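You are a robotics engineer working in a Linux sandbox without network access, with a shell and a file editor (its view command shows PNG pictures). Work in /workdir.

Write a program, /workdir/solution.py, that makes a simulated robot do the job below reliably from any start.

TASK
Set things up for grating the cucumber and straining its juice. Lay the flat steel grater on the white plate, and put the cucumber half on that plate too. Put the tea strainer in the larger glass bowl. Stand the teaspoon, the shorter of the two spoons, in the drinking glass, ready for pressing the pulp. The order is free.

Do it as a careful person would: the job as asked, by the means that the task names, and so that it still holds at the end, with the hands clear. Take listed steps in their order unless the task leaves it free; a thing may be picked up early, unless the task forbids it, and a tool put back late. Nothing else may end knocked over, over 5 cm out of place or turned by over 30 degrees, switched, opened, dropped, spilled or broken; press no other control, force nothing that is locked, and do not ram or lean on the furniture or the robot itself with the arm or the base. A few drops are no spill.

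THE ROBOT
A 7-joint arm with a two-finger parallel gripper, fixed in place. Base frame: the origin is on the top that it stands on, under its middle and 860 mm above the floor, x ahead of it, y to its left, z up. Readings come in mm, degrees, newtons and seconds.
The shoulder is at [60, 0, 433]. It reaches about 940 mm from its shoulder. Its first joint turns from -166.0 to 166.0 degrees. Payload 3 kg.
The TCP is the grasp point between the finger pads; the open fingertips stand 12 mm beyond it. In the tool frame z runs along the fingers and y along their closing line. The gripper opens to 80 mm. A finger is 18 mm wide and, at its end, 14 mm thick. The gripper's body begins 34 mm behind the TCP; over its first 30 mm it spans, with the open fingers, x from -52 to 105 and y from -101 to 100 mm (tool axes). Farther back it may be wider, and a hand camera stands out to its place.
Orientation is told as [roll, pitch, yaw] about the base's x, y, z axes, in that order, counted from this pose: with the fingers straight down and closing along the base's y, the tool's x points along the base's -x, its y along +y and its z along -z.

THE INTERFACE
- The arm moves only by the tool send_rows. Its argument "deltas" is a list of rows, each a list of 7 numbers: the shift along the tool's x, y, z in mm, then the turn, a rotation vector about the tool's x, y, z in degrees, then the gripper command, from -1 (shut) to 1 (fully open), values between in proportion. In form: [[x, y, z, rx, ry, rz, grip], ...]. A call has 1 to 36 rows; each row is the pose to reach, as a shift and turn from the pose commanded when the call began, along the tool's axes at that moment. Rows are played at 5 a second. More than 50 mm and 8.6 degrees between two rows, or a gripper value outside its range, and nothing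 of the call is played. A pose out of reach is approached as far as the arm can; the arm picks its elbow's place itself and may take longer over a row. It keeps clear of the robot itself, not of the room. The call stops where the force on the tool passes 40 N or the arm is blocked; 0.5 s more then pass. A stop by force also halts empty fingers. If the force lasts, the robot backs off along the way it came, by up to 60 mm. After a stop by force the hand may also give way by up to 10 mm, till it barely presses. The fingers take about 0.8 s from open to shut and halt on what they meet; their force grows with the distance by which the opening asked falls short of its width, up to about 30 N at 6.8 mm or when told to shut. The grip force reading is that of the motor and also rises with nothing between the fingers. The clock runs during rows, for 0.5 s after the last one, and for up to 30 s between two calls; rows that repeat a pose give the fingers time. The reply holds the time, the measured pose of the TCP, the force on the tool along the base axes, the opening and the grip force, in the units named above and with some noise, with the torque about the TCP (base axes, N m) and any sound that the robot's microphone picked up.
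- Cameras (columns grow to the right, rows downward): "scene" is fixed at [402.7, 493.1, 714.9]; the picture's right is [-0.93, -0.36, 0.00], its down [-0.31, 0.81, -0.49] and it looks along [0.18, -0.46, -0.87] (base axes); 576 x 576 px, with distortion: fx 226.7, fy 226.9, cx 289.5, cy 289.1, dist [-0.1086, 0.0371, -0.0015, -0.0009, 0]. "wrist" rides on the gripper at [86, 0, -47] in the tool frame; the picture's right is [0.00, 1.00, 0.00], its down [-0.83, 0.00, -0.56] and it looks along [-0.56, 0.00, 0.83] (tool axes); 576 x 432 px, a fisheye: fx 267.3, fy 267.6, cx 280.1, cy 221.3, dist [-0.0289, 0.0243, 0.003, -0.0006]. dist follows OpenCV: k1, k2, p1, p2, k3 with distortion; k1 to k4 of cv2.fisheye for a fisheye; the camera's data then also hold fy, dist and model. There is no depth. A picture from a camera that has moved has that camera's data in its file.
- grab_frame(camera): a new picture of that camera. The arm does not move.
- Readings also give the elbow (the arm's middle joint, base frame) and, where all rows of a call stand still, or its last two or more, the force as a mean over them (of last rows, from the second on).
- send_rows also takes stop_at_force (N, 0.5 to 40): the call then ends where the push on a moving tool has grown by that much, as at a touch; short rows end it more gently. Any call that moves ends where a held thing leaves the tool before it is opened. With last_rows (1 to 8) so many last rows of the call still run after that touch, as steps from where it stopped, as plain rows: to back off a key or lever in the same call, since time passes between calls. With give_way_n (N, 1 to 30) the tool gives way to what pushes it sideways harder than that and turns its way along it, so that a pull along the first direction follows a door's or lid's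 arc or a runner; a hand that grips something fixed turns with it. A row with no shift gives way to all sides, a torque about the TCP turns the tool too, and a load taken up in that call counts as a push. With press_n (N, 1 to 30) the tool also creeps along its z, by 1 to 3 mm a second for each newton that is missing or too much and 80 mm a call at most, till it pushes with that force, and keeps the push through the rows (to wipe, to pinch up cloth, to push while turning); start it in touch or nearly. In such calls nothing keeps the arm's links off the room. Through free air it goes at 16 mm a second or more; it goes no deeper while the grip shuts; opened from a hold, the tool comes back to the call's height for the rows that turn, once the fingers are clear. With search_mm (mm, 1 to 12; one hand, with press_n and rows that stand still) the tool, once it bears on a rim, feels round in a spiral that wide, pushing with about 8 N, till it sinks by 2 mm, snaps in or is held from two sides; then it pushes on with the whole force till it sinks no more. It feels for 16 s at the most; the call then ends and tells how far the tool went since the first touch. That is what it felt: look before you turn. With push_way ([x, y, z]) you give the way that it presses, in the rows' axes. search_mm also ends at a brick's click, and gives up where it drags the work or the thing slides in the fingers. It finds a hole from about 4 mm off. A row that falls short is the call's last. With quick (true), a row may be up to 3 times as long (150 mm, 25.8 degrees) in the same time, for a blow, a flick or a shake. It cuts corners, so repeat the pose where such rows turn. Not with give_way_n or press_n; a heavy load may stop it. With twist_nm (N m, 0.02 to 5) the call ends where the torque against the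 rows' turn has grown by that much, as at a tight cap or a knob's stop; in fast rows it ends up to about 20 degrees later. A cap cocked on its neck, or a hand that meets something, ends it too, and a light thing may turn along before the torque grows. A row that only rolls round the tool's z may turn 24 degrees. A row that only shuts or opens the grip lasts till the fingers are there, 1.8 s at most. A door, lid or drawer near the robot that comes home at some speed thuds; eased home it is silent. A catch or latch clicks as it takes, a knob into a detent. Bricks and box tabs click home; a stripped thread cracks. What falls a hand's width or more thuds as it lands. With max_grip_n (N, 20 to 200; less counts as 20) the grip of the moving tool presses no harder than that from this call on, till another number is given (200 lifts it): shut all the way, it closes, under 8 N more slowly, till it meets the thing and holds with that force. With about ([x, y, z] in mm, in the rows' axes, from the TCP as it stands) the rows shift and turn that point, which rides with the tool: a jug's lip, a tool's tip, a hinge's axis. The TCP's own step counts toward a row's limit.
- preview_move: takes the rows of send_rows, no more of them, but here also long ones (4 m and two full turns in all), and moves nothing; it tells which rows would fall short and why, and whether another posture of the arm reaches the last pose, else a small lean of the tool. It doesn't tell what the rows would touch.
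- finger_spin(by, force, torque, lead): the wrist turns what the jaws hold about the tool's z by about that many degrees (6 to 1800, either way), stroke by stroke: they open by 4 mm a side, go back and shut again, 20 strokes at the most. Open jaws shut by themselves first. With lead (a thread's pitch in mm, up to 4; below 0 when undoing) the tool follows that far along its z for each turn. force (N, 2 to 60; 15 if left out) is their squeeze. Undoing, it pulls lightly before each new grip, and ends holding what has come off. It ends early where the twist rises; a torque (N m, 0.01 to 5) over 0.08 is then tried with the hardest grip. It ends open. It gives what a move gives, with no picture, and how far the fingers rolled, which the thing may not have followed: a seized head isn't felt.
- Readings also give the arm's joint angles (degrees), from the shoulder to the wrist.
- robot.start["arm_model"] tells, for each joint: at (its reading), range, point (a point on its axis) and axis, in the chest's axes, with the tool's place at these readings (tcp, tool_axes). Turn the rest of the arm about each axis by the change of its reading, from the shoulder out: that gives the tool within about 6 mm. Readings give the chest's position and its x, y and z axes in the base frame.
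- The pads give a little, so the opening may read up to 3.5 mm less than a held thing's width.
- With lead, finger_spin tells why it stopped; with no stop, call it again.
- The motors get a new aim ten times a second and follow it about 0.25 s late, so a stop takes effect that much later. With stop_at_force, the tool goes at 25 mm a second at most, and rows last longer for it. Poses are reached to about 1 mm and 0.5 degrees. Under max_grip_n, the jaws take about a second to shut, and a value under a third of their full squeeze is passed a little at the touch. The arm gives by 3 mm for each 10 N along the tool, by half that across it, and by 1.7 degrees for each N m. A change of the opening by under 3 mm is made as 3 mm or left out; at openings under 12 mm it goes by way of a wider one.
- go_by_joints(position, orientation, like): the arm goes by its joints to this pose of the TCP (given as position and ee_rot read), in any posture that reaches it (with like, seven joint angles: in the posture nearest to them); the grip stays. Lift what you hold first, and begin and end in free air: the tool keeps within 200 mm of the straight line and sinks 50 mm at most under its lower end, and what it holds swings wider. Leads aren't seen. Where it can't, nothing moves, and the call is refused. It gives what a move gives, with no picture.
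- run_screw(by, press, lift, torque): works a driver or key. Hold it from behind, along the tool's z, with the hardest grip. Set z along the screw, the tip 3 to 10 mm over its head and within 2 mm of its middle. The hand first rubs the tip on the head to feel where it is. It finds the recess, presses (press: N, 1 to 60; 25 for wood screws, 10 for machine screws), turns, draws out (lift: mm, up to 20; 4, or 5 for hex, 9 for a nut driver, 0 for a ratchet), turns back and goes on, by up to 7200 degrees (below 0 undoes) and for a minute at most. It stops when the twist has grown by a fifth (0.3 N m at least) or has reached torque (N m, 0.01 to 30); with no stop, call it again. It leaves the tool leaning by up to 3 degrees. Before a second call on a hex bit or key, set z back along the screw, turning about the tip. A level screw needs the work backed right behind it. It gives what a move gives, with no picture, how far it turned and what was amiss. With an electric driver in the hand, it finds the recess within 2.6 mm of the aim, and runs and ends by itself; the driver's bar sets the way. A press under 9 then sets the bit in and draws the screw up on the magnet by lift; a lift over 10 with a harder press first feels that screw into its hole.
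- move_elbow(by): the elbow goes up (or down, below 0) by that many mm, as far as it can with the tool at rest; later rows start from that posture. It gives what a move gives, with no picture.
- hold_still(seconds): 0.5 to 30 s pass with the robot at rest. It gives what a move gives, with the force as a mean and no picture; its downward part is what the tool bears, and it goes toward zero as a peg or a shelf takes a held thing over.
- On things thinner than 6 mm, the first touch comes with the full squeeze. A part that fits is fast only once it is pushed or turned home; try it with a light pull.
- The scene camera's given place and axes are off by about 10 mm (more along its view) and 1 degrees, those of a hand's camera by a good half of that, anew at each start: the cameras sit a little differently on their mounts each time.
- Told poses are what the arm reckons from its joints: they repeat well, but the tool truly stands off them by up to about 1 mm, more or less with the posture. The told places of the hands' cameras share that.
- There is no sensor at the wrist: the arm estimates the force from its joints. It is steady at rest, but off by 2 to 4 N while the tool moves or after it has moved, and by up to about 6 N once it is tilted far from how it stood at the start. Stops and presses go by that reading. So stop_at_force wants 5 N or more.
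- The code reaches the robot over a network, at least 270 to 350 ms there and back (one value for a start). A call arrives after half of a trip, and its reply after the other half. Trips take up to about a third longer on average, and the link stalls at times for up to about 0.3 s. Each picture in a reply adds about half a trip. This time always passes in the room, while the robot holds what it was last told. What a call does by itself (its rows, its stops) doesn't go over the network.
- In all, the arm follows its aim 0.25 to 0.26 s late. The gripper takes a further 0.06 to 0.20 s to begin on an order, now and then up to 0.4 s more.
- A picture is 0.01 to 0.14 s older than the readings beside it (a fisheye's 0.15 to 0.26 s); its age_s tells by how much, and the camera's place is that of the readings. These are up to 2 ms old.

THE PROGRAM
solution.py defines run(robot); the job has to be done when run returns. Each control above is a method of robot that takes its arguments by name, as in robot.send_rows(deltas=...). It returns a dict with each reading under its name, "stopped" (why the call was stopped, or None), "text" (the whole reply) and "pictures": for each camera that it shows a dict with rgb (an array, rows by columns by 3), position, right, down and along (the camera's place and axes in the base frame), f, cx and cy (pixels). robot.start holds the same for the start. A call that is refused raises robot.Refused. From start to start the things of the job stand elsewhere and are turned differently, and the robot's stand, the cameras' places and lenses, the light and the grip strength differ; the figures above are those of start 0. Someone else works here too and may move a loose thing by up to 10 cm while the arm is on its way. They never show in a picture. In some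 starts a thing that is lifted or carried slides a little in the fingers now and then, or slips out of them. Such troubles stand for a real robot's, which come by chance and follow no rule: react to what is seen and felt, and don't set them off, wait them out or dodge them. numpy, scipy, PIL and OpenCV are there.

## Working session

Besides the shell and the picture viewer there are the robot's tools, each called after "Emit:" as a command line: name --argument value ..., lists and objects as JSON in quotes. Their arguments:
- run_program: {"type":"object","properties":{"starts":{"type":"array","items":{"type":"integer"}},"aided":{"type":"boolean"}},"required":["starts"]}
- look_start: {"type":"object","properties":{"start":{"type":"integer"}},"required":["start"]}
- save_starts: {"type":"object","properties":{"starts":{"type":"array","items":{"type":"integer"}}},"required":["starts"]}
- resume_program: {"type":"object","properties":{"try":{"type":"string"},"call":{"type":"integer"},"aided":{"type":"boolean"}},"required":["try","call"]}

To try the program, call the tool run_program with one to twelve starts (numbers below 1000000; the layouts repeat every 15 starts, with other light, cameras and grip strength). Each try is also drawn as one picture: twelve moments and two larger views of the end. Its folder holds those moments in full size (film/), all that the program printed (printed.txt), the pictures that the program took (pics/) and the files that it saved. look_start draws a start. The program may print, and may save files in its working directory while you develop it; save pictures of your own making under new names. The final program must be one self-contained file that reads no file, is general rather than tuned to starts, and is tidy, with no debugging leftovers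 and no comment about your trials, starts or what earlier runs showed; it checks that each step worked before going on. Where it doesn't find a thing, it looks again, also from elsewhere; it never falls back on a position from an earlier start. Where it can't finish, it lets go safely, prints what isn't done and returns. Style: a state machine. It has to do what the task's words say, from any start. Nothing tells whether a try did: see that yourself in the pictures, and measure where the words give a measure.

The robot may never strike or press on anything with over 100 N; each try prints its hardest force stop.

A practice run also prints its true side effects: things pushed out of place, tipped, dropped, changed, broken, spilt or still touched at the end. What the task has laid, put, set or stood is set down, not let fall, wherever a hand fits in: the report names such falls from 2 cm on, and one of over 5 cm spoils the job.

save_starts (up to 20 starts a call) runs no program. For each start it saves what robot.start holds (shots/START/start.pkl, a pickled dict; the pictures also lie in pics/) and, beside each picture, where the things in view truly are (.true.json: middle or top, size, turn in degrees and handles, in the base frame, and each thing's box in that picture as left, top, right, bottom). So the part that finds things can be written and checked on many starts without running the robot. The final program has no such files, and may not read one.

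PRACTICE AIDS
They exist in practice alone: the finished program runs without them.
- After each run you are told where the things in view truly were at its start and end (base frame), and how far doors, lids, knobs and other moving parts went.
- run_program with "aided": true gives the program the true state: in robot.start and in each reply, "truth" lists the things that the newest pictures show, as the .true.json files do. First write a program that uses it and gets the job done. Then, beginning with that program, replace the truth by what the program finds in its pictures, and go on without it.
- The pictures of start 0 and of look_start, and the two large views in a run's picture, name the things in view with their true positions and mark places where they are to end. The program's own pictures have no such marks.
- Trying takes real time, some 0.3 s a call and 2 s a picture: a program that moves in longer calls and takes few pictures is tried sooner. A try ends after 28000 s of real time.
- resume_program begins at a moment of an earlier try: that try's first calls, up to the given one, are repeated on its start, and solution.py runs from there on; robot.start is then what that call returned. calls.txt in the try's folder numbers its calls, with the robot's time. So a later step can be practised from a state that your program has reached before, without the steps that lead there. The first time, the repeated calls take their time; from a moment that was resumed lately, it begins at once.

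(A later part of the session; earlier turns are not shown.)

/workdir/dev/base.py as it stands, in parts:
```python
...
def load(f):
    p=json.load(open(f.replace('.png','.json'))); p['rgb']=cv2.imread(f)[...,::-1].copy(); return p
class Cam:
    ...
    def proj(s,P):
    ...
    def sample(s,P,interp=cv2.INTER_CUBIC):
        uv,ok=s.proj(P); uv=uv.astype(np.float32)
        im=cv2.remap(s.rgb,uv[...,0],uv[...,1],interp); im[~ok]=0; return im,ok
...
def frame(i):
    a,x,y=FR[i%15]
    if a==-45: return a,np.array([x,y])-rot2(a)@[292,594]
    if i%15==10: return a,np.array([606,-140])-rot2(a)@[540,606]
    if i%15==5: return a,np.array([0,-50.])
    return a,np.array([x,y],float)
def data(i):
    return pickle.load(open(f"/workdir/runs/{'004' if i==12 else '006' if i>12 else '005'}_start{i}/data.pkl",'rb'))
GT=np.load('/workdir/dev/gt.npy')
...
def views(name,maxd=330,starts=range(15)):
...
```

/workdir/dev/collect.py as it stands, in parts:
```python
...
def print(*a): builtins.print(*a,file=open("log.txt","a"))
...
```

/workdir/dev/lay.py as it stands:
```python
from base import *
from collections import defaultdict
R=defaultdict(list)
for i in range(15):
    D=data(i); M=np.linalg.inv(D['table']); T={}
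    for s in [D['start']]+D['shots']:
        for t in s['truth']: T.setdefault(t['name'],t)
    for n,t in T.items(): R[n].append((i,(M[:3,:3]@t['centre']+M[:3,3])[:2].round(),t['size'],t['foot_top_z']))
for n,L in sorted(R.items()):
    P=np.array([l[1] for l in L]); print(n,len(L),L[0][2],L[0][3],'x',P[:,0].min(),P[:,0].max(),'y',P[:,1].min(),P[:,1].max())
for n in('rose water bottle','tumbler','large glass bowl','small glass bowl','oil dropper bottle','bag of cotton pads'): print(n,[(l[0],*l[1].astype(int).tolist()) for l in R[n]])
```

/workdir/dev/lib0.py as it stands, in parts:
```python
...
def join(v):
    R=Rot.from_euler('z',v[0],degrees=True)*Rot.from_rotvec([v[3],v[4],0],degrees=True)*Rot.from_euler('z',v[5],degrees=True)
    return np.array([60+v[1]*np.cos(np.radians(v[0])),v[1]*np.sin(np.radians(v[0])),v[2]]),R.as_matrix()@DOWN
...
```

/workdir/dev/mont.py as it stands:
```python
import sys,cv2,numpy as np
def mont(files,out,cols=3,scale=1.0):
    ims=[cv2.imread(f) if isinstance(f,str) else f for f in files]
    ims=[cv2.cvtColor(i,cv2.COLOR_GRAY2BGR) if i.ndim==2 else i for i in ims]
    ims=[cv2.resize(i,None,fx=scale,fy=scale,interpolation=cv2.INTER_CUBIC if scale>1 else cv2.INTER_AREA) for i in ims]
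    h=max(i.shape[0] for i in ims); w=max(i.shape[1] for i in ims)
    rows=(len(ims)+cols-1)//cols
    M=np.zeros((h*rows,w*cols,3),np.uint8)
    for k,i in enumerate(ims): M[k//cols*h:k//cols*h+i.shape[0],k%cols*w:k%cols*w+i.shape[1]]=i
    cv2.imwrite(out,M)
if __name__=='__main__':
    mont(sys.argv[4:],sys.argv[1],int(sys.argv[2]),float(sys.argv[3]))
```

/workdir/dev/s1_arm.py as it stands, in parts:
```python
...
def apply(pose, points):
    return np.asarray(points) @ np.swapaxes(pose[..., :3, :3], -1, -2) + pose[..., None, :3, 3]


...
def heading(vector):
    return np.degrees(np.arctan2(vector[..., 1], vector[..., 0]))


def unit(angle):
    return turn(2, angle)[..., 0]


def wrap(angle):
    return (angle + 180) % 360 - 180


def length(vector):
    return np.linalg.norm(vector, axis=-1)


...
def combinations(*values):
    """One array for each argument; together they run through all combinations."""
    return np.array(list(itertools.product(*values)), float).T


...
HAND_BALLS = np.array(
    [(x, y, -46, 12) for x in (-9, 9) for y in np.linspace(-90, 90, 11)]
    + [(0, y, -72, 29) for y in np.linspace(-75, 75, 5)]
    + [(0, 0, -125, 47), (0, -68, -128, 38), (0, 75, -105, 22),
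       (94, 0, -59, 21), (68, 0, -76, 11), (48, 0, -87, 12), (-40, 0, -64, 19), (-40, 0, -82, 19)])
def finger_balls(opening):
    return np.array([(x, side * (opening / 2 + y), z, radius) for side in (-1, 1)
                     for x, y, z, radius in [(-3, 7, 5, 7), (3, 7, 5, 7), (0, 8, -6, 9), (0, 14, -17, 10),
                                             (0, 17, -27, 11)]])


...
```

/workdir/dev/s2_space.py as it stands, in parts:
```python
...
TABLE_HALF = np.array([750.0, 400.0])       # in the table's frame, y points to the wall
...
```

```bash
cd /workdir/dev && sed -i "s/for n,t in T.items(): R\[n\]/for n,t in T.items():\n        if 'size' in t: R[n]/" lay.py && python lay.py
```

```text
bag of cotton pads 2 [120.0, 55.0, 200.0] [570.0, 770.0] x 151.0 151.0 y 317.0 317.0
brown sugar jar 15 [68.0, 68.0, 90.0] [0.0, 90.0] x 99.0 175.0 y 280.0 356.0
clay mask jar 10 [64.0, 64.0, 49.0] [570.0, 619.0] x -20.0 30.0 y 271.0 321.0
coffee jar 12 [62.0, 62.0, 93.0] [570.0, 663.0] x -268.0 -218.0 y 259.0 309.0
cucumber half 15 [71.0, 41.0, 41.0] [-3.0, 42.0] x -167.0 128.0 y -371.0 -160.0
dip dish 15 [85.0, 83.0, 30.0] [0.0, 30.0] x 404.0 480.0 y 145.0 221.0
dish brush 3 [250.0, 50.0, 39.0] [50.0, 89.0] x -990.0 -990.0 y -106.0 -105.0
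gram flour jar 15 [68.0, 68.0, 90.0] [0.0, 90.0] x -16.0 60.0 y 270.0 346.0
grater 15 [69.0, 249.0, 6.0] [-1.0, 5.0] x 107.0 363.0 y -366.0 -141.0
green clay jar 10 [62.0, 62.0, 93.0] [570.0, 663.0] x -378.0 -328.0 y 306.0 356.0
honey jar 15 [70.0, 70.0, 96.0] [0.0, 96.0] x 294.0 370.0 y 265.0 341.0
kettle 3 [219.0, 156.0, 196.0] [66.0, 262.0] x -967.0 -966.0 y 195.0 195.0
kettle base 3 [179.0, 179.0, 23.0] [50.0, 73.0] x -998.0 -998.0 y 194.0 195.0
kettle base plug 4 [36.0, 40.0, 43.0] [180.0, 220.0] x -881.0 -880.0 y 400.0 400.0
kitchen scale 15 [170.0, 220.0, 18.0] [0.0, 18.0] x 524.0 600.0 y -55.0 21.0
large glass bowl 15 [160.0, 158.0, 69.0] [0.0, 69.0] x -369.0 -241.0 y 146.0 315.0
lid 15 [28.0, 28.0, 16.0] [136.0, 152.0] x -512.0 30.0 y 265.0 336.0
mask brush 15 [161.0, 23.0, 8.0] [0.0, 9.0] x 360.0 436.0 y -94.0 -18.0
oats jar 14 [62.0, 62.0, 93.0] [570.0, 663.0] x -455.0 -405.0 y 283.0 334.0
oil dropper bottle 14 [32.0, 32.0, 80.0] [570.0, 650.0] x -170.0 -60.0 y 271.0 321.0
plate 15 [223.0, 223.0, 22.0] [0.0, 22.0] x -114.0 16.0 y -161.0 87.0
rice flour jar 11 [62.0, 62.0, 93.0] [570.0, 663.0] x -513.0 -512.0 y 301.0 301.0
rose water bottle 15 [48.0, 48.0, 148.0] [0.0, 148.0] x -136.0 -60.0 y 265.0 341.0
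small glass bowl 15 [100.0, 98.0, 49.0] [0.0, 49.0] x -336.0 -260.0 y -95.0 -19.0
spoon 15 [189.0, 39.0, 18.0] [0.0, 18.0] x 299.0 375.0 y -75.0 1.0
tea strainer 15 [184.0, 65.0, 47.0] [0.0, 47.0] x -382.0 -71.0 y -347.0 -185.0
teaspoon 15 [140.0, 29.0, 14.0] [0.0, 14.0] x 100.0 363.0 y -287.0 74.0
tumbler 15 [80.0, 78.0, 92.0] [0.0, 92.0] x -52.0 286.0 y 39.0 237.0
turmeric jar 6 [62.0, 62.0, 93.0] [570.0, 663.0] x -590.0 -590.0 y 343.0 343.0
rose water bottle [(0, -60, 277), (1, -110, 341), (2, -111, 291), (3, -110, 280), (4, -110, 338), (5, -110, 283), (6, -110, 336), (7, -110, 277), (8, -73, 315), (9, -110, 335), (10, -81, 315), (11, -110, 282), (12, -136, 265), (13, -110, 291), (14, -84, 315)]
tumbler [(0, 270, 39), (1, 106, 108), (2, 51, 75), (3, 143, 161), (4, 255, 227), (5, -28, 133), (6, -52, 229), (7, 105, 182), (8, 210, 202), (9, 166, 237), (10, 233, 128), (11, 113, 165), (12, 286, 133), (13, 65, 145), (14, 150, 208)]
large glass bowl [(0, -307, 176), (1, -317, 178), (2, -298, 146), (3, -324, 219), (4, -296, 285), (5, -338, 209), (6, -271, 170), (7, -338, 283), (8, -338, 247), (9, -258, 296), (10, -271, 278), (11, -369, 270), (12, -289, 210), (13, -297, 315), (14, -241, 157)]
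small glass bowl [(0, -260, -83), (1, -310, -19), (2, -310, -70), (3, -310, -80), (4, -310, -22), (5, -310, -77), (6, -310, -24), (7, -310, -83), (8, -273, -45), (9, -310, -25), (10, -281, -45), (11, -310, -78), (12, -336, -95), (13, -310, -69), (14, -284, -45)]
oil dropper bottle [(0, -70, 321), (1, -120, 321), (2, -120, 321), (3, -120, 321), (4, -120, 321), (6, -60, 321), (7, -120, 321), (8, -120, 321), (9, -120, 321), (10, -60, 321), (11, -120, 321), (12, -170, 271), (13, -120, 321), (14, -120, 321)]
bag of cotton pads [(9, 151, 317), (10, 151, 317)]
```

```bash
cd /workdir/dev && cat > v2.py <<'E'
from base import *
ims=[]
xs=np.arange(-1300,1500,6.); ys=np.arange(1300,-1300,-6.)
P=np.stack(np.broadcast_arrays(xs[None],ys[:,None],0.),-1)
for i in (0,2,5,10,12,9):
    D=data(i)
    a=Cam(D['start']['pictures']['scene']).sample(P)[0]
    A=0;N=0
    for s in D['shots']:
        if s['tag']!='ring': continue
        c=Cam(s['pic'],GT[i,:6]); im,ok=c.sample(P); ok&=c.proj(P)[0][...,1]<285; w=ok/(np.linalg.norm(P-c.C,axis=-1)/500)**12
        A=A+im*w[...,None]; N=N+w
    b=(A/np.maximum(N,1e-20)[...,None]).astype(np.uint8)
    for m in(a,b):
        m=m[...,::-1].copy(); q=np.array([[-750,-400,0],[750,-400,0],[750,400,0],[-750,400,0]])@D['table'][:3,:3].T+D['table'][:3,3]
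        for p in q: cv2.circle(m,(int((p[0]+1300)/6),int((1300-p[1])/6)),3,(0,0,255),1)
        cv2.circle(m,(1300//6,1300//6),3,(0,255,0),-1); ims.append(m)
mont(ims,'/tmp/a.png',4,1)
E
python v2.py
```

```text
(no output)
```

View /tmp/a.png

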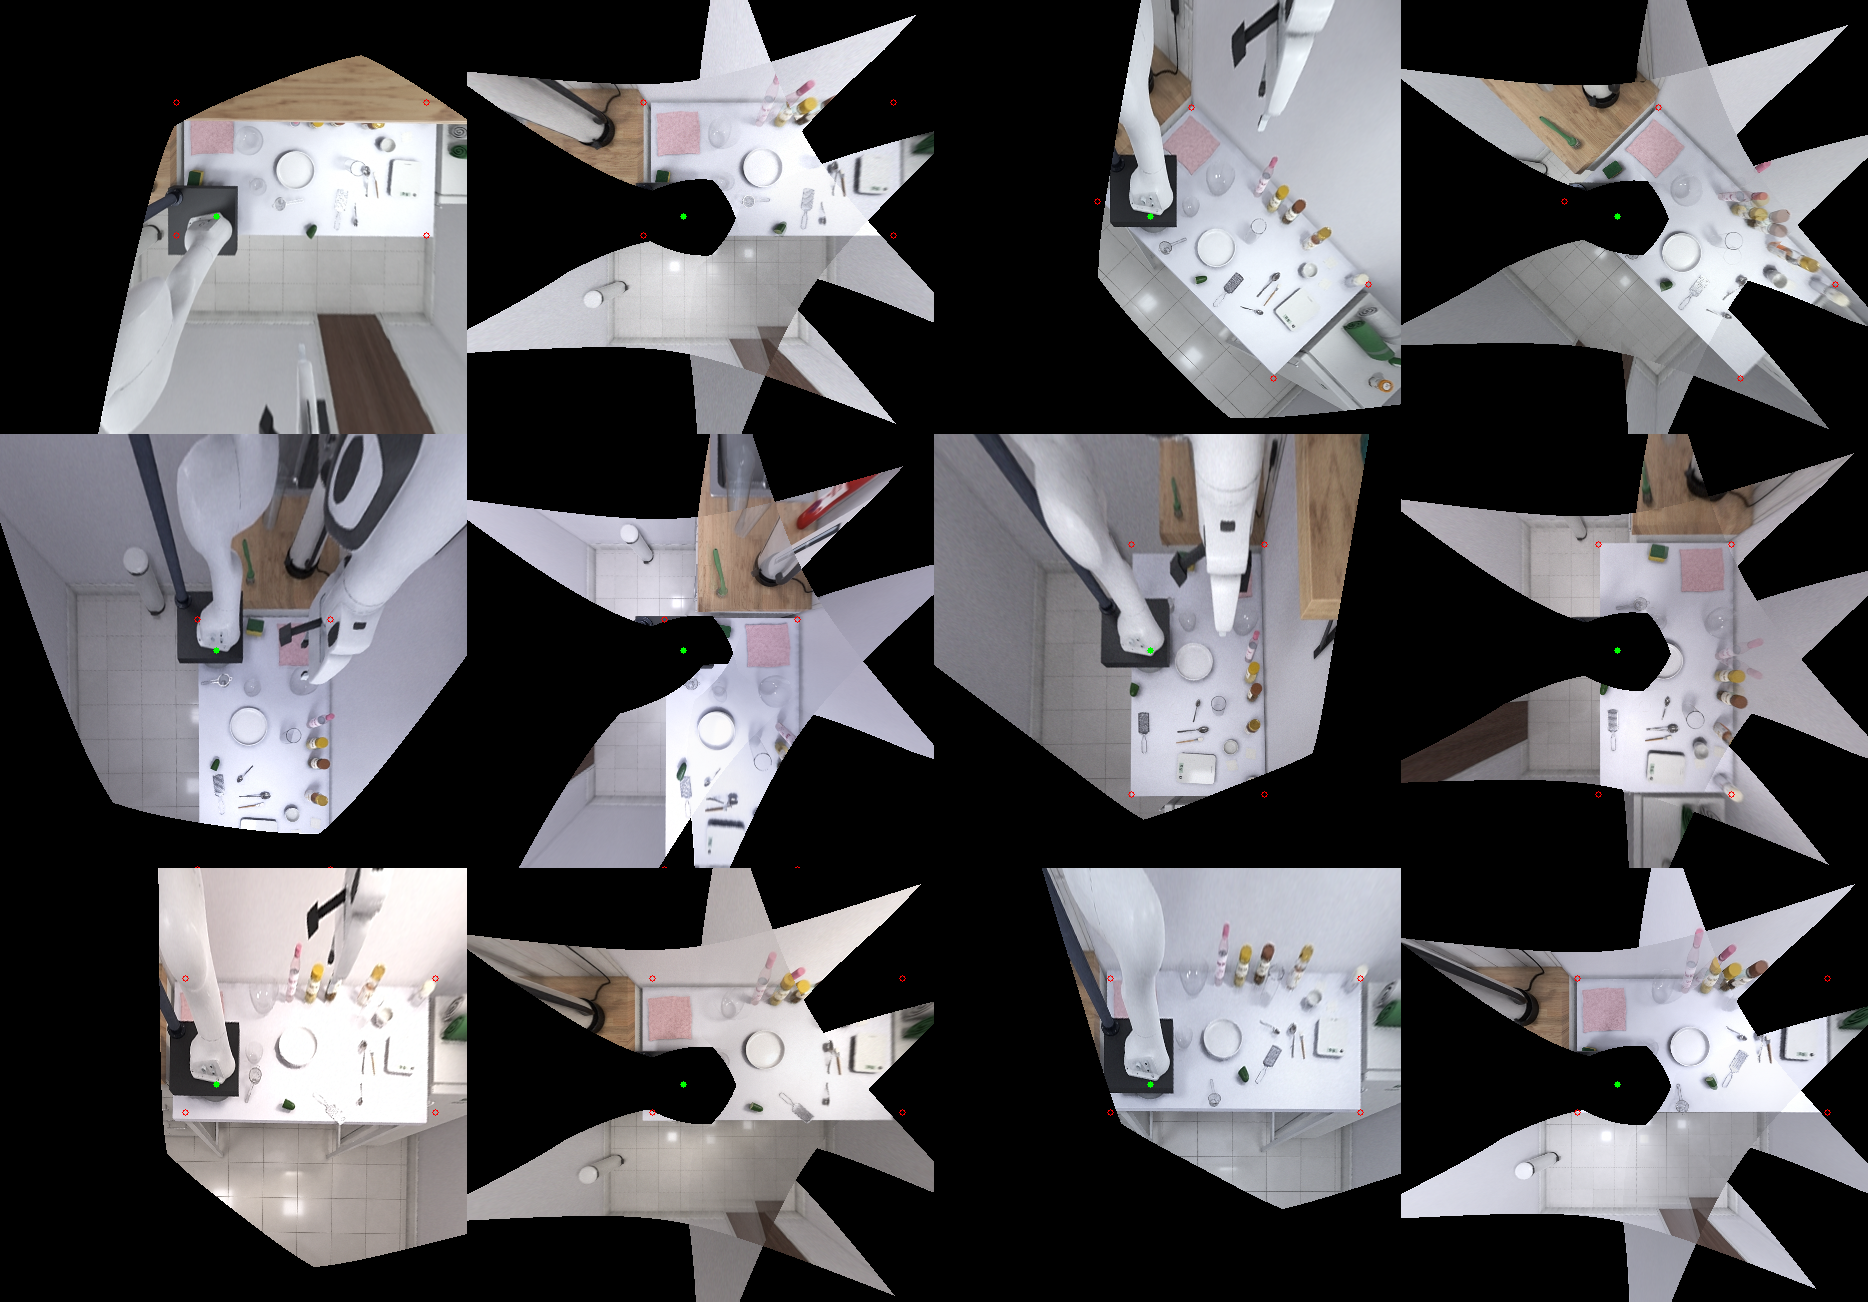

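```bash
cd /workdir/dev && cat > s3_sight.py <<'E'


# ---------------------------------------------------------------- pictures

CAMERA = frame([86, 0, -47], yaw=90, roll=-34.25)       # the wrist camera in the tool frame, as told
PAD_CORNER = np.array([9.0, 49.3, 9.0])                 # outer tip corner of a dark pad, fingers open


def blur(image, sigma):
    if np.iscomplexobj(image):
        return blur(image.real, sigma) + 1j * blur(image.imag, sigma)
    return cv2.GaussianBlur(np.ascontiguousarray(image, np.float32), (0, 0), sigma)


def sample(image, spots):
    """The image's values at pixel places given as column + 1j * row."""
    if np.iscomplexobj(image):
        return sample(image.real, spots) + 1j * sample(image.imag, spots)
    flat = spots.reshape(-1, spots.shape[-1]).astype(np.complex64)
    values = cv2.remap(np.ascontiguousarray(image), flat.real.copy(), flat.imag.copy(), cv2.INTER_LINEAR)
    return values.reshape(spots.shape)


def level_grid(pose, half, step, height=0.0):
    """Points of a level rectangle round a pose, as rows along its x axis."""
    xs, ys = (np.arange(-(h // step), h // step + 1) * step for h in half)
    return apply(pose, np.stack(np.broadcast_arrays(xs, ys[:, None], height), -1)).astype(np.float32)


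class View:
    """A picture of the wrist camera, with that camera's pose and the parts that the hand hides."""

    def __init__(self, picture, tool, opening, mount):
        self.picture, self.tool, self.opening = picture, tool, opening
        self.told = frame(picture["position"])
        self.told[:3, :3] = Rotation.from_matrix(
            np.column_stack([picture["right"], picture["down"], picture["along"]])).as_matrix()
        self.rgb = np.asarray(picture["rgb"], np.float32)
        self.gray = self.rgb.mean(-1)
        self.fields = {}
        self.set_mount(mount)

    def set_mount(self, mount):
        self.pose = self.told @ mount
        self.place = self.pose[:3, 3]
        self.open_part = np.zeros(self.gray.shape, np.float32)
        self.open_part[4:-4, 4:-4] = 1
        balls = np.vstack([finger_balls(self.opening), HAND_BALLS[HAND_BALLS[:, 0] == 9]])
        middles = apply(self.tool, balls[:, :3])
        sizes = 1.3 * self.picture["f"] * balls[:, 3] / length(middles - self.place) + 6
        for spot, size in zip(self.project(middles)[0], sizes):
            cv2.circle(self.open_part, (int(spot.real), int(spot.imag)), int(size), 0, -1)
        self.open_part = np.minimum(self.open_part, np.arange(len(self.gray))[:, None] < 390)

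    def project(self, points, pose=None):
        """Pixel places of the points, and how well each is seen, from 0 to 1."""
        pose = (self.pose if pose is None else pose).astype(points.dtype)
        local = (points - pose[:3, 3]) @ pose[:3, :3]
        aside = np.hypot(local[..., 0], local[..., 1]) + 1e-6
        angle = np.arctan2(aside, local[..., 2])
        lens = self.picture
        bent = np.minimum(angle, 1.5)
        scale = bent * np.polyval(np.float32([*lens["dist"][3::-1], 1]), bent * bent) / aside
        spots = lens["cx"] + lens["f"] * scale * local[..., 0] + 1j * (lens["cy"] + lens["fy"] * scale * local[..., 1])
        return spots, sample(self.open_part, spots) * (angle < 1.02)

    def field(self, kind):
        """Greenness, or the strength and doubled direction of edges at a fine or coarse scale."""
        if kind not in self.fields:
            if kind == "green":
                colour = blur(self.rgb, 1.0) / np.median(self.rgb[self.gray > 60], axis=0)
                red, green, blue = colour.transpose(2, 0, 1)
                lead = np.minimum(green - blue, 2.5 * (green - red) + 0.3 * (green - blue)) / (green + 0.05)
                self.fields[kind] = np.clip(5 * lead - 0.3, 0, 1).astype(np.float32)
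            else:
                narrow, wide = {"fine": (1.0, 4.0), "coarse": (1.7, 7.0)}[kind]
                down, right = np.gradient(blur(self.gray, 0.9))
                along = (1j * right - down) ** 2
                lit = (self.gray > 60) & (self.gray < 250)
                grain = 3 * np.median(abs(along[lit])) + 0.2
                self.fields[kind] = (blur(along, narrow) - blur(along, wide)) / (blur(abs(along), wide) + grain)
        return self.fields[kind]

    def weight(self, points):
        """How much the view counts at these points: near and steep counts most."""
        distance = length(points - self.place)
        return (300 / np.maximum(distance, 220)) ** 3 * np.clip((self.place[2] - points[..., 2]) / distance, 0, 1)


def find_mount(views):
    """How the wrist camera truly sits on its mount, from where the open fingers' pads appear."""
    view, step = views[0], 0.25
    gray = np.log(np.mean([v.gray for v in views], axis=0) + 10)
    corners = []
    for side in (-1, 1):
        ys, zs = np.arange(20, 85, step), np.arange(-25, 45, step)
        plane = apply(view.tool, np.stack(np.broadcast_arrays(PAD_CORNER[0], side * ys, zs[:, None]), -1))
        spots = view.project(plane, view.told)[0]
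        patch = blur(sample(gray, spots), 1.5)
        along, outward = np.gradient(patch)
        tip = cv2.blur(along, (26, 1), anchor=(25, 0))
        flank = cv2.blur(outward, (1, 40), anchor=(0, 39))
        dark = np.maximum(np.median(patch) - cv2.blur(patch, (26, 40), anchor=(25, 39)), 0)
        match = np.maximum(np.roll(tip, 4, axis=1), 0) * np.maximum(np.roll(flank, 4, axis=0), 0) * dark
        corners.append(spots.flat[match.argmax()])
    true = apply(view.tool, [PAD_CORNER * (1, -1, 1), PAD_CORNER])

    def misfit(x):
        miss = view.project(true, view.told @ frame(x[:3], x[3]))[0] - corners
        return np.r_[miss.real, miss.imag, x / (20, 20, 40, 2)]

    x = least_squares(misfit, np.zeros(4)).x
    return frame(x[:3], x[3]) if length(x[:3]) < 35 and abs(x[3]) < 3 else None


def find_table(views):
    """The table's frame and a score from 0 to 1: its top is a rectangle brighter than what lies round it."""
    step, half = 5.0, 1600
    grid = level_grid(frame(), (half, half), step)
    slope, total = 0, 0.004
    for view in views:
        spots, seen = view.project(grid)
        down, right = np.gradient(blur(np.log(sample(blur(view.gray, 1.0), spots) + 10), 1.0))
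        weight = cv2.erode(seen, np.ones((9, 9))) * np.sqrt(view.weight(grid))
        slope, total = slope + weight * (right + 1j * down) / (np.hypot(right, down) + 0.015), total + weight
    slope = slope / total
    wide, deep = (TABLE_HALF / step).astype(int)

    def best_at(yaw):
        turned = level_grid(frame(yaw=yaw), (half, half), step)
        local = sample(slope, (turned[..., 0] + half + 1j * (turned[..., 1] + half)) / step)
        local = local * np.complex64(np.exp(-1j * np.radians(yaw)))
        long, short = cv2.blur(local.imag.copy(), (2 * wide, 1)), cv2.blur(local.real.copy(), (1, 2 * deep))
        score = (1.5 * np.roll(long, deep, 0) - 0.5 * np.roll(long, -deep, 0)
                 + 0.5 * (np.roll(short, wide, 1) - np.roll(short, -wide, 1)))
        behind = apply(frame(yaw=-yaw), turned)
        score[(abs(behind[..., 0]) > TABLE_HALF[0]) | (behind[..., 1] < 0) | (behind[..., 1] > TABLE_HALF[1])] = 0
        return float(score.max()), yaw, tuple(turned.reshape(-1, 3)[score.argmax()])

    rough = max(map(best_at, np.arange(-180, 180, 1.5)))[1]
    score, yaw, place = max(map(best_at, rough + np.arange(-1, 1.1, 0.25)))
    return frame(place, yaw), score
E
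cat > build.sh <<'E'
#!/bin/sh
cd /workdir/dev; cat s1_arm.py s2_space.py s3_sight.py $(ls s4_*.py s5_*.py s6_*.py s7_*.py 2>/dev/null) > sol.py
cat sol.py "$@" > /tmp/solution_build.py
E
chmod +x build.sh; ./build.sh
cat > t1.py <<'E'
from sol import *
import base,time,pickle
print(CAMERA.round(3))
out={}
for i in range(15):
    D=base.data(i); V=[View(s['pic'],s['pose'],s['width'],frame()) for s in D['shots'] if s['tag']=='ring']
    m=find_mount(V)
    for v in V: v.set_mount(m)
    g=base.GT[i]; G=frame(g[:3]); G[:3,:3]=Rotation.from_rotvec(g[3:6],degrees=True).as_matrix()
    P=np.array([[0,0,170.],[0,0,330],[100,-100,200]]); e=apply(np.linalg.inv(m)@G,P); e=e/e[:,2:]*P[:,2:]-P
    t=time.time(); T,sc=find_table(V); d=np.linalg.inv(D['table'])@T
    print(i,m[:3,3].round(1),g[:3].round(1),length(e).round(1),'table',d[:2,3].round(),heading(d[:2,0]).round(2),round(sc,2),round(time.time()-t,1)); out[i]=(m,T)
pickle.dump(out,open('mt.pkl','wb'))
E
python t1.py
```

```text
[[  0.     -0.827  -0.563  86.   ]
 [  1.      0.      0.      0.   ]
 [  0.     -0.563   0.827 -47.   ]
 [  0.      0.      0.      1.   ]]
0 [ 6.  -0.7 -4.6] [ 6.  -0.3 -3.9] [2.1 3.6 2.4] table [ 0. -5.] 0.0 1.35 11.2
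1 [ 3.2 -0.8  1.6] [ 3.  -0.5  1.8] [2.1 3.9 3.1] table [-49.   1.] 0.75 1.39 11.6
2 [-2.6 -1.3 -5.2] [-1.7 -1.4 -5.6] [0.1 0.7 0.2] table [-11.   2.] 0.25 1.73 14.6
3 [ -0.8   2.2 -15. ] [  0.4   2.4 -14.7] [1.6 2.6 2.3] table [-48.   2.] 0.75 1.48 16.4
4 [ 2.7 -1.8 -1.7] [ 2.2 -0.3 -0.6] [0.5 0.9 0.5] table [-6.  2.] 0.25 1.8 14.3
5 [ -2.8  -1.7 -15.6] [ -2.7  -1.2 -15. ] [1.1 2.3 1.7] table [-5.  5.] 0.0 1.55 14.0
6 [-6.7  5.1  5.7] [-4.9  4.4  6.3] [1.  1.7 1.9] table [-49.   1.] 0.75 1.38 13.2
7 [-0.3  1.7 -8.9] [-0.6  1.2 -8.9] [0.4 0.9 0.8] table [-45.   0.] 0.0 1.45 13.4
8 [ 0.9  5.3 -2.2] [ 2.1  5.1 -3.1] [0.5 0.7 0.7] table [-10.   5.] 0.0 1.74 15.8
9 [-4.5  2.   9.2] [-4.3  1.2  7.7] [1.1 2.4 1.2] table [-12.   4.] 0.5 1.49 15.0
10 [2.9 4.8 0.3] [4.6 4.4 1.9] [0.8 1.2 1.9] table [-10.   5.] 0.0 1.64 14.4
11 [ 2.3  4.5 -3.8] [ 2.3  4.5 -3.8] [0.4 0.7 0.3] table [-10.   5.] 0.0 1.71 12.8
12 [-2.1  4.9 -2.6] [-2.3  3.6 -2.1] [0.2 1.5 0.8] table [-100.  -50.] 0.0 1.59 12.8
13 [ 4.6  2.8 -5.4] [ 3.6  2.4 -4.9] [1.  2.2 1.9] table [-45.  -5.] 0.0 1.49 11.8
14 [ 6.5 -5.1 -0.6] [ 7.8 -3.8 -1.1] [0.5 1.  0.4] table [-8.  5.] 0.5 1.64 13.5
```

```bash
cd /workdir/dev && python - <<'E'
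s=open('s3_sight.py').read()
a=s.index("    def best_at(yaw):"); b=s.index("    rough = max(")
s=s[:a]+'''    def best_at(yaw):
        turned = level_grid(frame(yaw=yaw) @ frame([0, TABLE_HALF[1] / 2, 0]), TABLE_HALF * (2, 1.5), step)
        local = sample(slope, (turned[..., 0] + half + 1j * (turned[..., 1] + half)) / step)
        local = local * np.complex64(np.exp(-1j * np.radians(yaw)))
        long, short = cv2.blur(local.imag.copy(), (2 * wide, 1)), cv2.blur(local.real.copy(), (1, 2 * deep))
        middles = np.s_[deep:-deep, wide:-wide]
        score = (1.5 * np.roll(long, deep, 0) - 0.5 * np.roll(long, -deep, 0)
                 + 0.5 * (np.roll(short, wide, 1) - np.roll(short, -wide, 1)))[middles]
        return float(score.max()), yaw, tuple(turned[middles].reshape(-1, 3)[score.argmax()])

'''+s[b:]
open('s3_sight.py','w').write(s)
E
cat > s4_things.py <<'E'


# ---------------------------------------------------------------- finding things

@dataclass
class Outline:
    """Points on a thing's edges with their directions, or (kind "green") points in and round a green thing."""
    points: np.ndarray
    directions: np.ndarray
    weights: np.ndarray
    yaw_range: float = 360.0
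    kind: str = "edges"

    def __add__(self, other):
        return Outline(np.vstack([self.points, other.points]), np.vstack([self.directions, other.directions]),
                       np.r_[self.weights, other.weights], max(self.yaw_range, other.yaw_range), self.kind)

    def moved(self, matrix):
        return Outline(apply(matrix, self.points), self.directions @ matrix[:3, :3].T, self.weights,
                       self.yaw_range, self.kind)

    def mirrored(self):
        return self + self.moved(np.diag([1.0, -1, 1, 1]))

    def shares(self):
        return (self.weights / self.weights[self.weights > 0].sum()).astype(np.float32)


def line(corners, weight=1.0, spacing=5.0, **options):
    corners = np.array(corners, float)
    run = np.r_[0, np.cumsum(length(np.diff(corners, axis=0)))]
    stops = np.linspace(0, run[-1], max(2, round(run[-1] / spacing) + 1))
    ends = np.column_stack([np.interp(stops, run, c) for c in corners.T])
    return Outline((ends[1:] + ends[:-1]) / 2, np.diff(ends, axis=0) / length(np.diff(ends, axis=0))[:, None],
                   np.full(len(ends) - 1, weight), **options)


def oval(middle, half_length, half_width, weight=1.0, count=40, pitch=0.0, yaw_range=0.0):
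    angles = np.arange(count) * 360 / count
    flat = Outline(unit(angles) * (half_length, half_width, 0), unit(angles + 90) * (half_length, half_width, 0),
                   np.full(count, weight), yaw_range)
    flat.directions /= length(flat.directions)[:, None]
    return flat.moved(frame(middle, pitch=pitch))


def scores(outline, poses, views):
    """How well the outline fits the views at each of the poses."""
    points = apply(poses, outline.points).astype(np.float32)
    directions = (outline.directions @ np.swapaxes(poses[:, :3, :3], 1, 2)).astype(np.float32)
    found, total = 0, 0.05
    for view in views:
        spots, seen = view.project(points)
        if outline.kind == "green":
            response = sample(view.field("green"), spots)
        else:
            step = view.project(points + directions)[0] - spots + 1e-6
            response = np.minimum((sample(view.field("fine"), spots) * step.conj() / step).real, 1.0)
        weight = seen * view.weight(points)
        found, total = found + weight * response, total + weight
    return (found / total) @ outline.shares()


def refine(outline, pose, views, span=4.0):
    """The best fitting pose near the given one on the table, and its score."""
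    reach = length(outline.points[:, :2]).max()
    turns = (-2, -1, 0, 1, 2) if outline.yaw_range else (0,)
    x, y, yaw = combinations(range(-2, 3), range(-2, 3), turns)
    while span > 0.7:
        poses = pose @ frame(np.column_stack([x, y, 0 * x]) * span / 2, np.degrees(yaw * span / 2 / reach))
        score = scores(outline, poses, views)
        pose, span = poses[score.argmax()], span / 2
    return pose, float(score.max())


class Chart:
    """What several views show over a patch of the table, merged on a grid, level by level."""
    STEP, LEVEL = 2.0, 8.0

    def __init__(self, views, pose, half):
        self.views, self.pose, self.half = views, pose, half
        self.grid = level_grid(pose, half, self.STEP)
        self.layers = {}

    def layer(self, kind, level):
        if (kind, level) not in self.layers:
            grid = self.grid + np.float32([0, 0, (level + 0.5) * self.LEVEL])
            found, total = np.zeros(grid.shape[:2], np.complex64), np.full(grid.shape[:2], 0.15, np.float32)
            for view in self.views:
                rows, columns = np.nonzero(view.project(grid[::16, ::16])[1] * view.weight(grid[::16, ::16]) > 0.04)
                if len(rows) < 2:
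                    continue
                part = np.s_[max(16 * rows.min() - 16, 0):16 * rows.max() + 16,
                             max(16 * columns.min() - 16, 0):16 * columns.max() + 16]
                spots, seen = view.project(grid[part])
                weight = seen * view.weight(grid[part])
                if kind == "green":
                    response = sample(view.field("green"), spots)
                else:
                    edges, (down, right), response = sample(view.field("coarse"), spots), np.gradient(spots), 0
                    for way in np.exp(1j * np.radians([0, 60, 120])).astype(np.complex64):
                        step = right * way.real + down * way.imag + 1e-6
                        response = response + np.minimum((edges * step.conj() / step).real, 1.0) * (way * way / 1.5)
                found[part] += weight * response
                total[part] += weight
            found /= total
            self.layers[kind, level] = [np.pad(part, 100) for part in (found.real, found.imag)]
        return self.layers[kind, level]

    def search(self, outline, count=6):
        """The best separate fits of the outline, as (pose, score), the best first."""
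        rows, columns = self.grid.shape[:2]
        best, best_yaw = np.zeros((rows, columns), np.float32), np.zeros((rows, columns), np.float32)
        yaw_step = np.degrees(4 / length(outline.points[:, :2]).max())
        for yaw in np.arange(0, outline.yaw_range + 0.1, yaw_step):
            turned, score = outline.moved(frame(yaw=yaw)), np.zeros_like(best)
            doubled = unit(2 * heading(turned.directions) * (outline.kind == "edges"))[:, :2]
            for point, factors in zip(turned.points, doubled * outline.shares()[:, None]):
                column, row = np.round(point[:2] / self.STEP).astype(int) + 100
                for layer, factor in zip(self.layer(outline.kind, int(point[2] // self.LEVEL)), factors):
                    cv2.scaleAdd(layer[row:row + rows, column:column + columns], float(factor), score, score)
            best_yaw[score > best] = yaw
            best = np.maximum(best, score)
        fits = []
        for _ in range(count):
            row, column = np.unravel_index(best.argmax(), best.shape)
            place = self.grid[row, column]
            near = sorted(self.views, key=lambda v: -float(v.weight(place) * v.project(place[None])[1][0]))[:5]
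            fits.append(refine(outline, frame(place, heading(self.pose[:2, 0]) + best_yaw[row, column]), near))
            cv2.circle(best, (int(column), int(row)), 4, 0, -1)
        return sorted(fits, key=lambda fit: -fit[1])


def spoon_outline(size):
    handle = line([(-68, 3.5, 3), (-62, 4.7, 2.5), (-50, 4.5, 2.5), (-30, 3.7, 5.5), (-10, 2.6, 9.5), (10, 2, 12.5),
                   (24, 2.5, 13)], spacing=5.5).mirrored()
    beyond = line([(-74, 4.3, 3), (-94, 4.3, 3)], weight=-1.5).mirrored()
    end = line([(-69.5, -3, 3), (-69.5, 3, 3)], weight=2, spacing=3)
    bowl = oval((47.5, 0, 11.5), 22.5, 14.3, count=24, pitch=4)
    return (handle + beyond + end + bowl).moved(np.diag([size, size, size, 1]))


def strainer_outline():
    wire = line([(x, y, 24.2 + 0.255 * x) for x, y in [(-91, 0), (-89.5, 5), (-84, 8), (-8, 5.8), (11, 9.5)]])
    hook = line([(80, 8, 44), (88, 7, 46), (90.5, 4, 46.5), (90.5, 0, 46.5)])
    return (wire + hook).mirrored() + oval((45.5, 0, 36), 34.3, 34.3, pitch=-14.3)


def grater_outline():
    half = [(-122.5, 0), (-120, 8), (-112, 13.6), (-50, 13.6), (-41, 9), (-19, 4.5), (-13, 7), (-9, 18), (-2, 28),
            (6, 32), (118, 32), (122, 16), (123.5, 0)]
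    return line([(x, y, 2.5) for x, y in half], spacing=7).mirrored()


def cucumber_outline():
    inside = line([(-28, 0, 20), (-14, 12, 20), (30, 14, 20), (30, 5, 20), (-15, 4, 20)], kind="green")
    outside = line([(-48, 0, 20), (-40, 22, 20), (-15, 31, 20), (48, 31, 20), (48, 0, 20)], weight=-1.2, spacing=6)
    return (inside + outside).mirrored()
E
./build.sh; cat > t2.py <<'E'
from sol import *
import base,time,pickle,sys
MT=pickle.load(open('mt.pkl','rb'))
O={'teaspoon':spoon_outline(1),'spoon':spoon_outline(1.35),'tea strainer':strainer_outline(),'grater':grater_outline(),'cucumber half':cucumber_outline(),
 'plate':oval((0,0,19.5),111,111,count=72),'large glass bowl':oval((0,0,68.5),79.3,79.3,count=72),'tumbler':oval((0,0,91.5),38.5,38.5)+oval((0,0,10),34,34,0.3),
 'small glass bowl':oval((0,0,48.5),49.5,49.5),'dip dish':oval((0,0,29),42,42),'rose water bottle':oval((0,0,151),14,14,count=24)+oval((0,0,137),14,14,count=24)}
def tpose(t): return frame([*t['centre'][:2],0],t['yaw']+(90 if t['name']=='grater' else 0))
if __name__=='__main__':
  for i in map(int,sys.argv[1:]):
    D=base.data(i); m,T=MT[i]; S=[s for s in D['shots'] if s['tag'] in('ring','survey')]; V=[View(s['pic'],s['pose'],s['width'],m) for s in S]
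    TT={t['name']:t for s in S for t in s['truth']}
    t0=time.time(); C=Chart(V,T@frame([-30,0,0]),(620,420)); out=[]
    for n,o in O.items():
        F=C.search(o); G=tpose(TT[n]); d=np.array([length(p[:2,3]-G[:2,3]) for p,s in F]); s=np.array([s for p,s in F])
        good=s[d<12].max(initial=0); bad=s[d>=12].max(initial=0)
        out.append(f"{n[:7]} {good:.2f}/{bad:.2f} e{d[0]:.0f}"+(f",{abs(wrap(heading(F[0][0][:2,0])-heading(G[:2,0]))):.0f}" if o.yaw_range else '')+('!!' if bad>good else ''))
    print(i,' | '.join(out),round(time.time()-t0),flush=True)
E
export OMP_NUM_THREADS=1; (python t2.py 0 1 2 > /tmp/o1 2>&1 & python t2.py 3 4 5 > /tmp/o2 2>&1; wait); cat /tmp/o1 /tmp/o2
```

```text
0 teaspoo 0.43/0.33 e4,1 | spoon 0.33/0.33 e173,5!! | tea str 0.33/0.24 e4,1 | grater 0.59/0.36 e4,1 | cucumbe 0.93/0.67 e4,1 | plate 0.37/0.16 e2 | large g 0.19/0.15 e4 | tumbler 0.52/0.19 e2 | small g 0.27/0.23 e2 | dip dis 0.46/0.25 e5 | rose wa 0.00/0.23 e604!! 19
1 teaspoo 0.58/0.30 e5,0 | spoon 0.48/0.31 e5,0 | tea str 0.41/0.40 e5,2 | grater 0.52/0.35 e6,2 | cucumbe 0.91/0.00 e6,1 | plate 0.57/0.15 e6 | large g 0.39/0.16 e3 | tumbler 0.56/0.24 e2 | small g 0.48/0.17 e4 | dip dis 0.62/0.32 e5 | rose wa 0.00/0.35 e533!! 15
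2 teaspoo 0.59/0.42 e4,0 | spoon 0.43/0.31 e3,0 | tea str 0.51/0.44 e1,0 | grater 0.63/0.41 e1,1 | cucumbe 0.95/0.00 e1,3 | plate 0.74/0.14 e1 | large g 0.58/0.14 e0 | tumbler 0.69/0.23 e0 | small g 0.49/0.23 e2 | dip dis 0.64/0.27 e4 | rose wa 0.43/0.32 e1 16
3 teaspoo 0.48/0.32 e2,1 | spoon 0.32/0.32 e2,0 | tea str 0.63/0.30 e3,0 | grater 0.58/0.42 e3,2 | cucumbe 0.92/0.00 e4,0 | plate 0.56/0.15 e2 | large g 0.39/0.18 e2 | tumbler 0.59/0.19 e3 | small g 0.48/0.19 e3 | dip dis 0.53/0.30 e1 | rose wa 0.00/0.30 e490!! 18
4 teaspoo 0.66/0.31 e2,0 | spoon 0.52/0.37 e1,0 | tea str 0.66/0.45 e1,0 | grater 0.68/0.44 e0,1 | cucumbe 0.94/0.00 e5,4 | plate 0.77/0.12 e1 | large g 0.48/0.18 e1 | tumbler 0.70/0.28 e2 | small g 0.57/0.29 e1 | dip dis 0.62/0.27 e2 | rose wa 0.00/0.34 e597!! 19
5 teaspoo 0.56/0.37 e3,0 | spoon 0.28/0.34 e806,89!! | tea str 0.60/0.33 e3,0 | grater 0.58/0.40 e2,2 | cucumbe 0.90/0.00 e3,3 | plate 0.63/0.14 e1 | large g 0.43/0.20 e3 | tumbler 0.63/0.28 e2 | small g 0.62/0.20 e2 | dip dis 0.63/0.35 e0 | rose wa 0.00/0.31 e283!! 18
```

```bash
cd /workdir/dev && cat > v3.py <<'E'
from base import *
ims=[]
for name in('rose water bottle','large glass bowl'):
  V=views(name,600,range(0,15,2))
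  for i,c,t in V[::max(1,len(V)//14)][:14]:
    u=c.proj(np.array(t['centre']))[0].astype(int); im=np.pad(c.rgb,((80,80),(80,80),(0,0)))[u[1]:u[1]+160,u[0]:u[0]+160,::-1]; ims.append(np.ascontiguousarray(im))
mont(ims,'/tmp/a.png',7,1.5)
E
python v3.py
```

```text
(no output)
```

View /tmp/a.png

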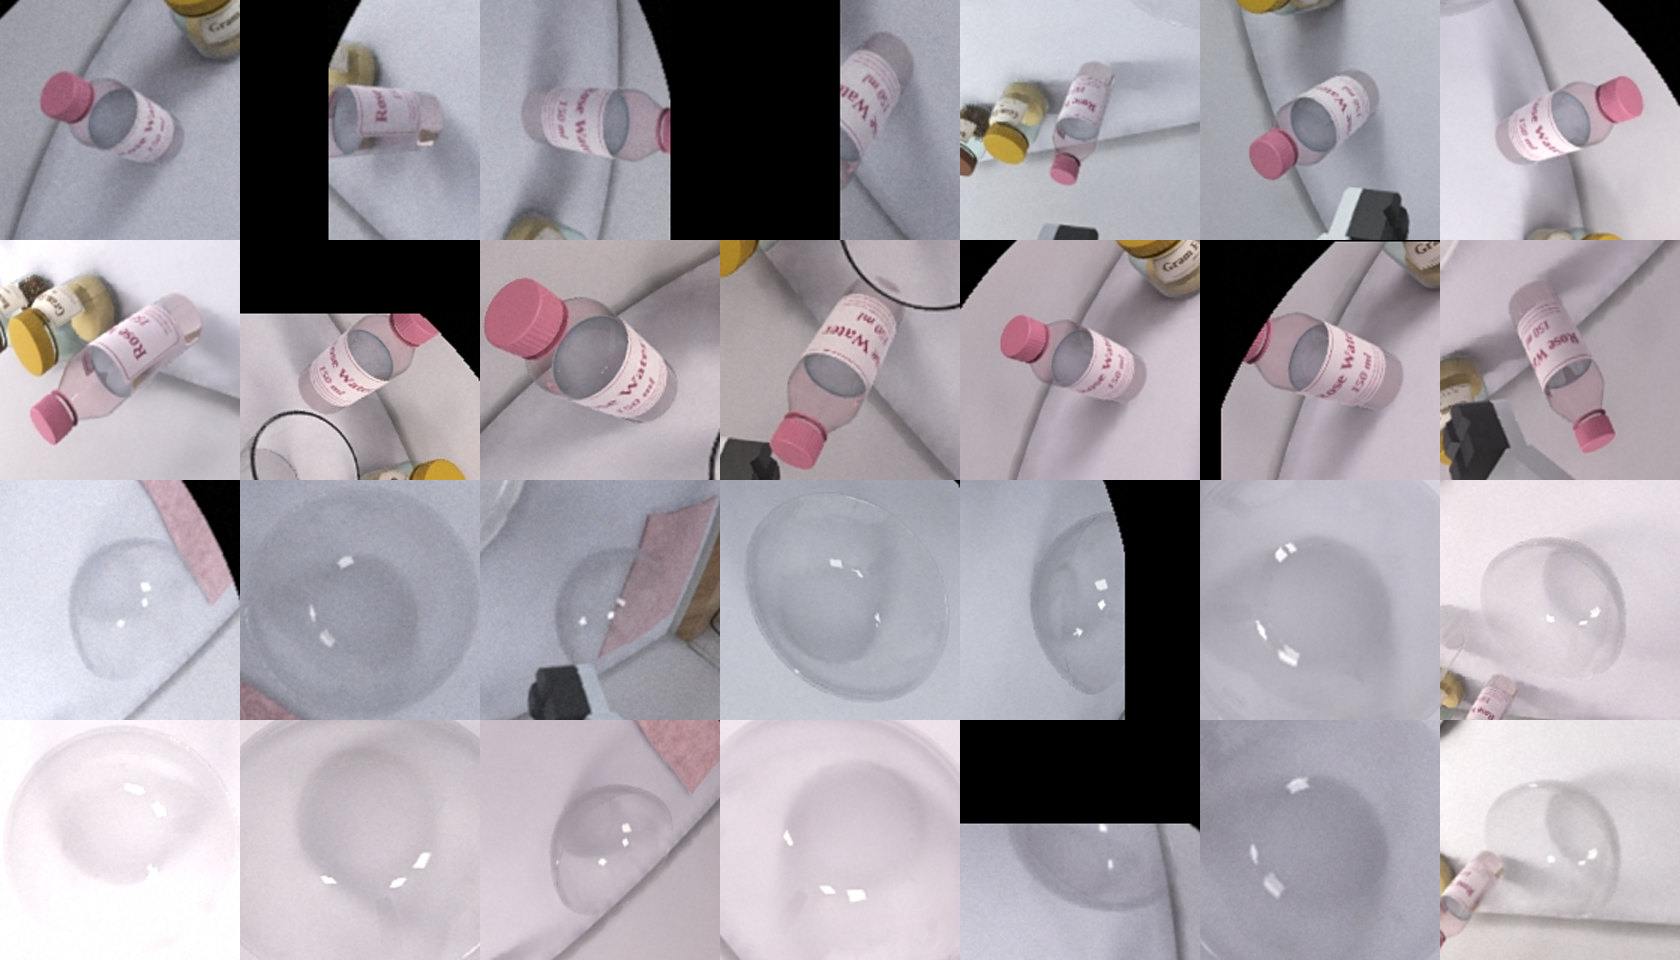

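```bash
cd /workdir/dev && python - <<'E'
s=open('s3_sight.py').read()
a=s.index('        """Greenness'); b=s.index("    def weight(self")
s=s[:a]+'''        """How green or pink each pixel is, or the strength and doubled direction of fine or coarse edges."""
        if kind not in self.fields:
            lit = self.gray > 60
            if kind in ("green", "pink"):
                red, green, blue = (blur(self.rgb, 1.0) / np.median(self.rgb[lit], axis=0)).transpose(2, 0, 1)
                lead = (np.minimum(green - blue, 2.5 * (green - red) + 0.3 * (green - blue)) if kind == "green"
                        else np.minimum(red - green, 2.5 * (blue - green)) - 0.25 * green)
                self.fields[kind] = np.clip(5 * lead / (green + 0.05) - 0.3, 0, 1).astype(np.float32)
            else:
                narrow, wide = {"fine": (1.0, 4.0), "coarse": (1.7, 7.0)}[kind]
                down, right = np.gradient(blur(self.gray, 0.9))
                along = (1j * right - down) ** 2
                grain = 3 * np.median(abs(along[lit & (self.gray < 250)])) + 0.2
                self.fields[kind] = (blur(along, narrow) - blur(along, wide)) / (blur(abs(along), wide) + grain)
        return self.fields[kind]

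'''+s[b:]
open('s3_sight.py','w').write(s)
s=open('s4_things.py').read()
s=s.replace('''        if outline.kind == "green":
            response = sample(view.field("green"), spots)''','''        if outline.kind != "edges":
            response = sample(view.field(outline.kind), spots)''').replace('''                if kind == "green":
                    response = sample(view.field("green"), spots)''','''                if kind != "edges":
                    response = sample(view.field(kind), spots)''')
s=s.replace("def oval(middle, half_length, half_width, weight=1.0, count=40, pitch=0.0, yaw_range=0.0):","def oval(middle, half_length, half_width, weight=1.0, count=40, pitch=0.0, kind=\"edges\"):").replace("np.full(count, weight), yaw_range)","np.full(count, weight), 0.0, kind)")
s=s.replace('''def spoon_outline''','''def true_mount(mount, views, fits):
    """Tilts the camera about the fingertips, which it has right already, till the views agree best on the fits."""
    pivot = frame(apply(np.linalg.inv(CAMERA @ mount), [PAD_CORNER * (1, 0, 1)])[0])

    def agreement(candidate):
        for view in views:
            view.pose = view.told @ candidate
        return sum(refine(outline, pose, views, span=2.0)[1] for outline, pose in fits)

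    for step in (0.4, 0.3, 0.15, 0.08):
        tilts = frame((0, 0, 0), 0, *(step * combinations((0, -1, 1), (0, -1, 1))))
        mount = max(mount @ pivot @ tilts @ np.linalg.inv(pivot), key=agreement)
        agreement(mount)
        fits = [(outline, refine(outline, pose, views)[0]) for outline, pose in fits]
    return mount


def spoon_outline''')
open('s4_things.py','w').write(s)
s=open('t2.py').read()
s=s.replace("oval((0,0,151),14,14,count=24)+oval((0,0,137),14,14,count=24)","oval((0,0,144),8,8,count=8,kind='pink')+oval((0,0,144),30,30,-0.4,count=12)")
open('t2.py','w').write(s)
E
./build.sh; cat > t3.py <<'E'
from t2 import *
out={}
for i in map(int,sys.argv[2:]):
    D=base.data(i); m,T=MT[i]; S=[s for s in D['shots'] if s['tag'] in('ring','survey')]; V=[View(s['pic'],s['pose'],s['width'],m) for s in S]
    t0=time.time(); C=Chart(V,T@frame([-30,0,0]),(620,420)); fits=[(O[n],C.search(O[n],2)[0][0]) for n in('plate','tumbler','grater')]
    t1=time.time(); m2=true_mount(m,V,fits)
    g=base.GT[i]; G=frame(g[:3]); G[:3,:3]=Rotation.from_rotvec(g[3:6],degrees=True).as_matrix()
    P=np.array([[0,0,170.],[0,0,330],[100,-100,200]]); E=[]
    for mm in(m,m2): e=apply(np.linalg.inv(mm)@G,P); E.append(length(e/e[:,2:]*P[:,2:]-P).round(1))
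    print(i,E,round(t1-t0),round(time.time()-t1),flush=True); out[i]=(m2,T)
pickle.dump(out,open(sys.argv[1],'wb'))
E
export OMP_NUM_THREADS=1; (python t3.py /tmp/m1.pkl 0 1 2 3 4 5 6 7 > /tmp/o1 2>&1 & python t3.py /tmp/m2.pkl 8 9 10 11 12 13 14 > /tmp/o2 2>&1; wait); cat /tmp/o1 /tmp/o2
python -c "
import pickle
pickle.dump({**pickle.load(open('/tmp/m1.pkl','rb')),**pickle.load(open('/tmp/m2.pkl','rb'))},open('mt2.pkl','wb'))"
```

```text
0 [array([2.1, 3.6, 2.4]), array([0.8, 0.1, 0.2])] 5 5
1 [array([2.1, 3.9, 3.1]), array([0.8, 0.1, 0.2])] 5 5
2 [array([0.1, 0.7, 0.2]), array([0.2, 0.3, 0.2])] 5 5
3 [array([1.6, 2.6, 2.3]), array([0.9, 0.2, 0.7])] 6 5
4 [array([0.5, 0.9, 0.5]), array([0.5, 0.4, 0.7])] 6 5
5 [array([1.1, 2.3, 1.7]), array([0.6, 0.3, 0.3])] 5 5
6 [array([1. , 1.7, 1.9]), array([1.1, 0.7, 0.9])] 5 5
7 [array([0.4, 0.9, 0.8]), array([0.5, 0.7, 0.5])] 5 5
8 [array([0.5, 0.7, 0.7]), array([0.5, 0.2, 0.6])] 6 5
9 [array([1.1, 2.4, 1.2]), array([0.2, 0.8, 1.7])] 5 5
10 [array([0.8, 1.2, 1.9]), array([0.6, 0.8, 0.9])] 5 5
11 [array([0.4, 0.7, 0.3]), array([0.2, 0.2, 0.1])] 5 5
12 [array([0.2, 1.5, 0.8]), array([0.6, 1.1, 0.9])] 5 5
13 [array([1. , 2.2, 1.9]), array([0.9, 1. , 0.9])] 6 5
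14 [array([0.5, 1. , 0.4]), array([0.8, 0.3, 1. ])] 5 5
```

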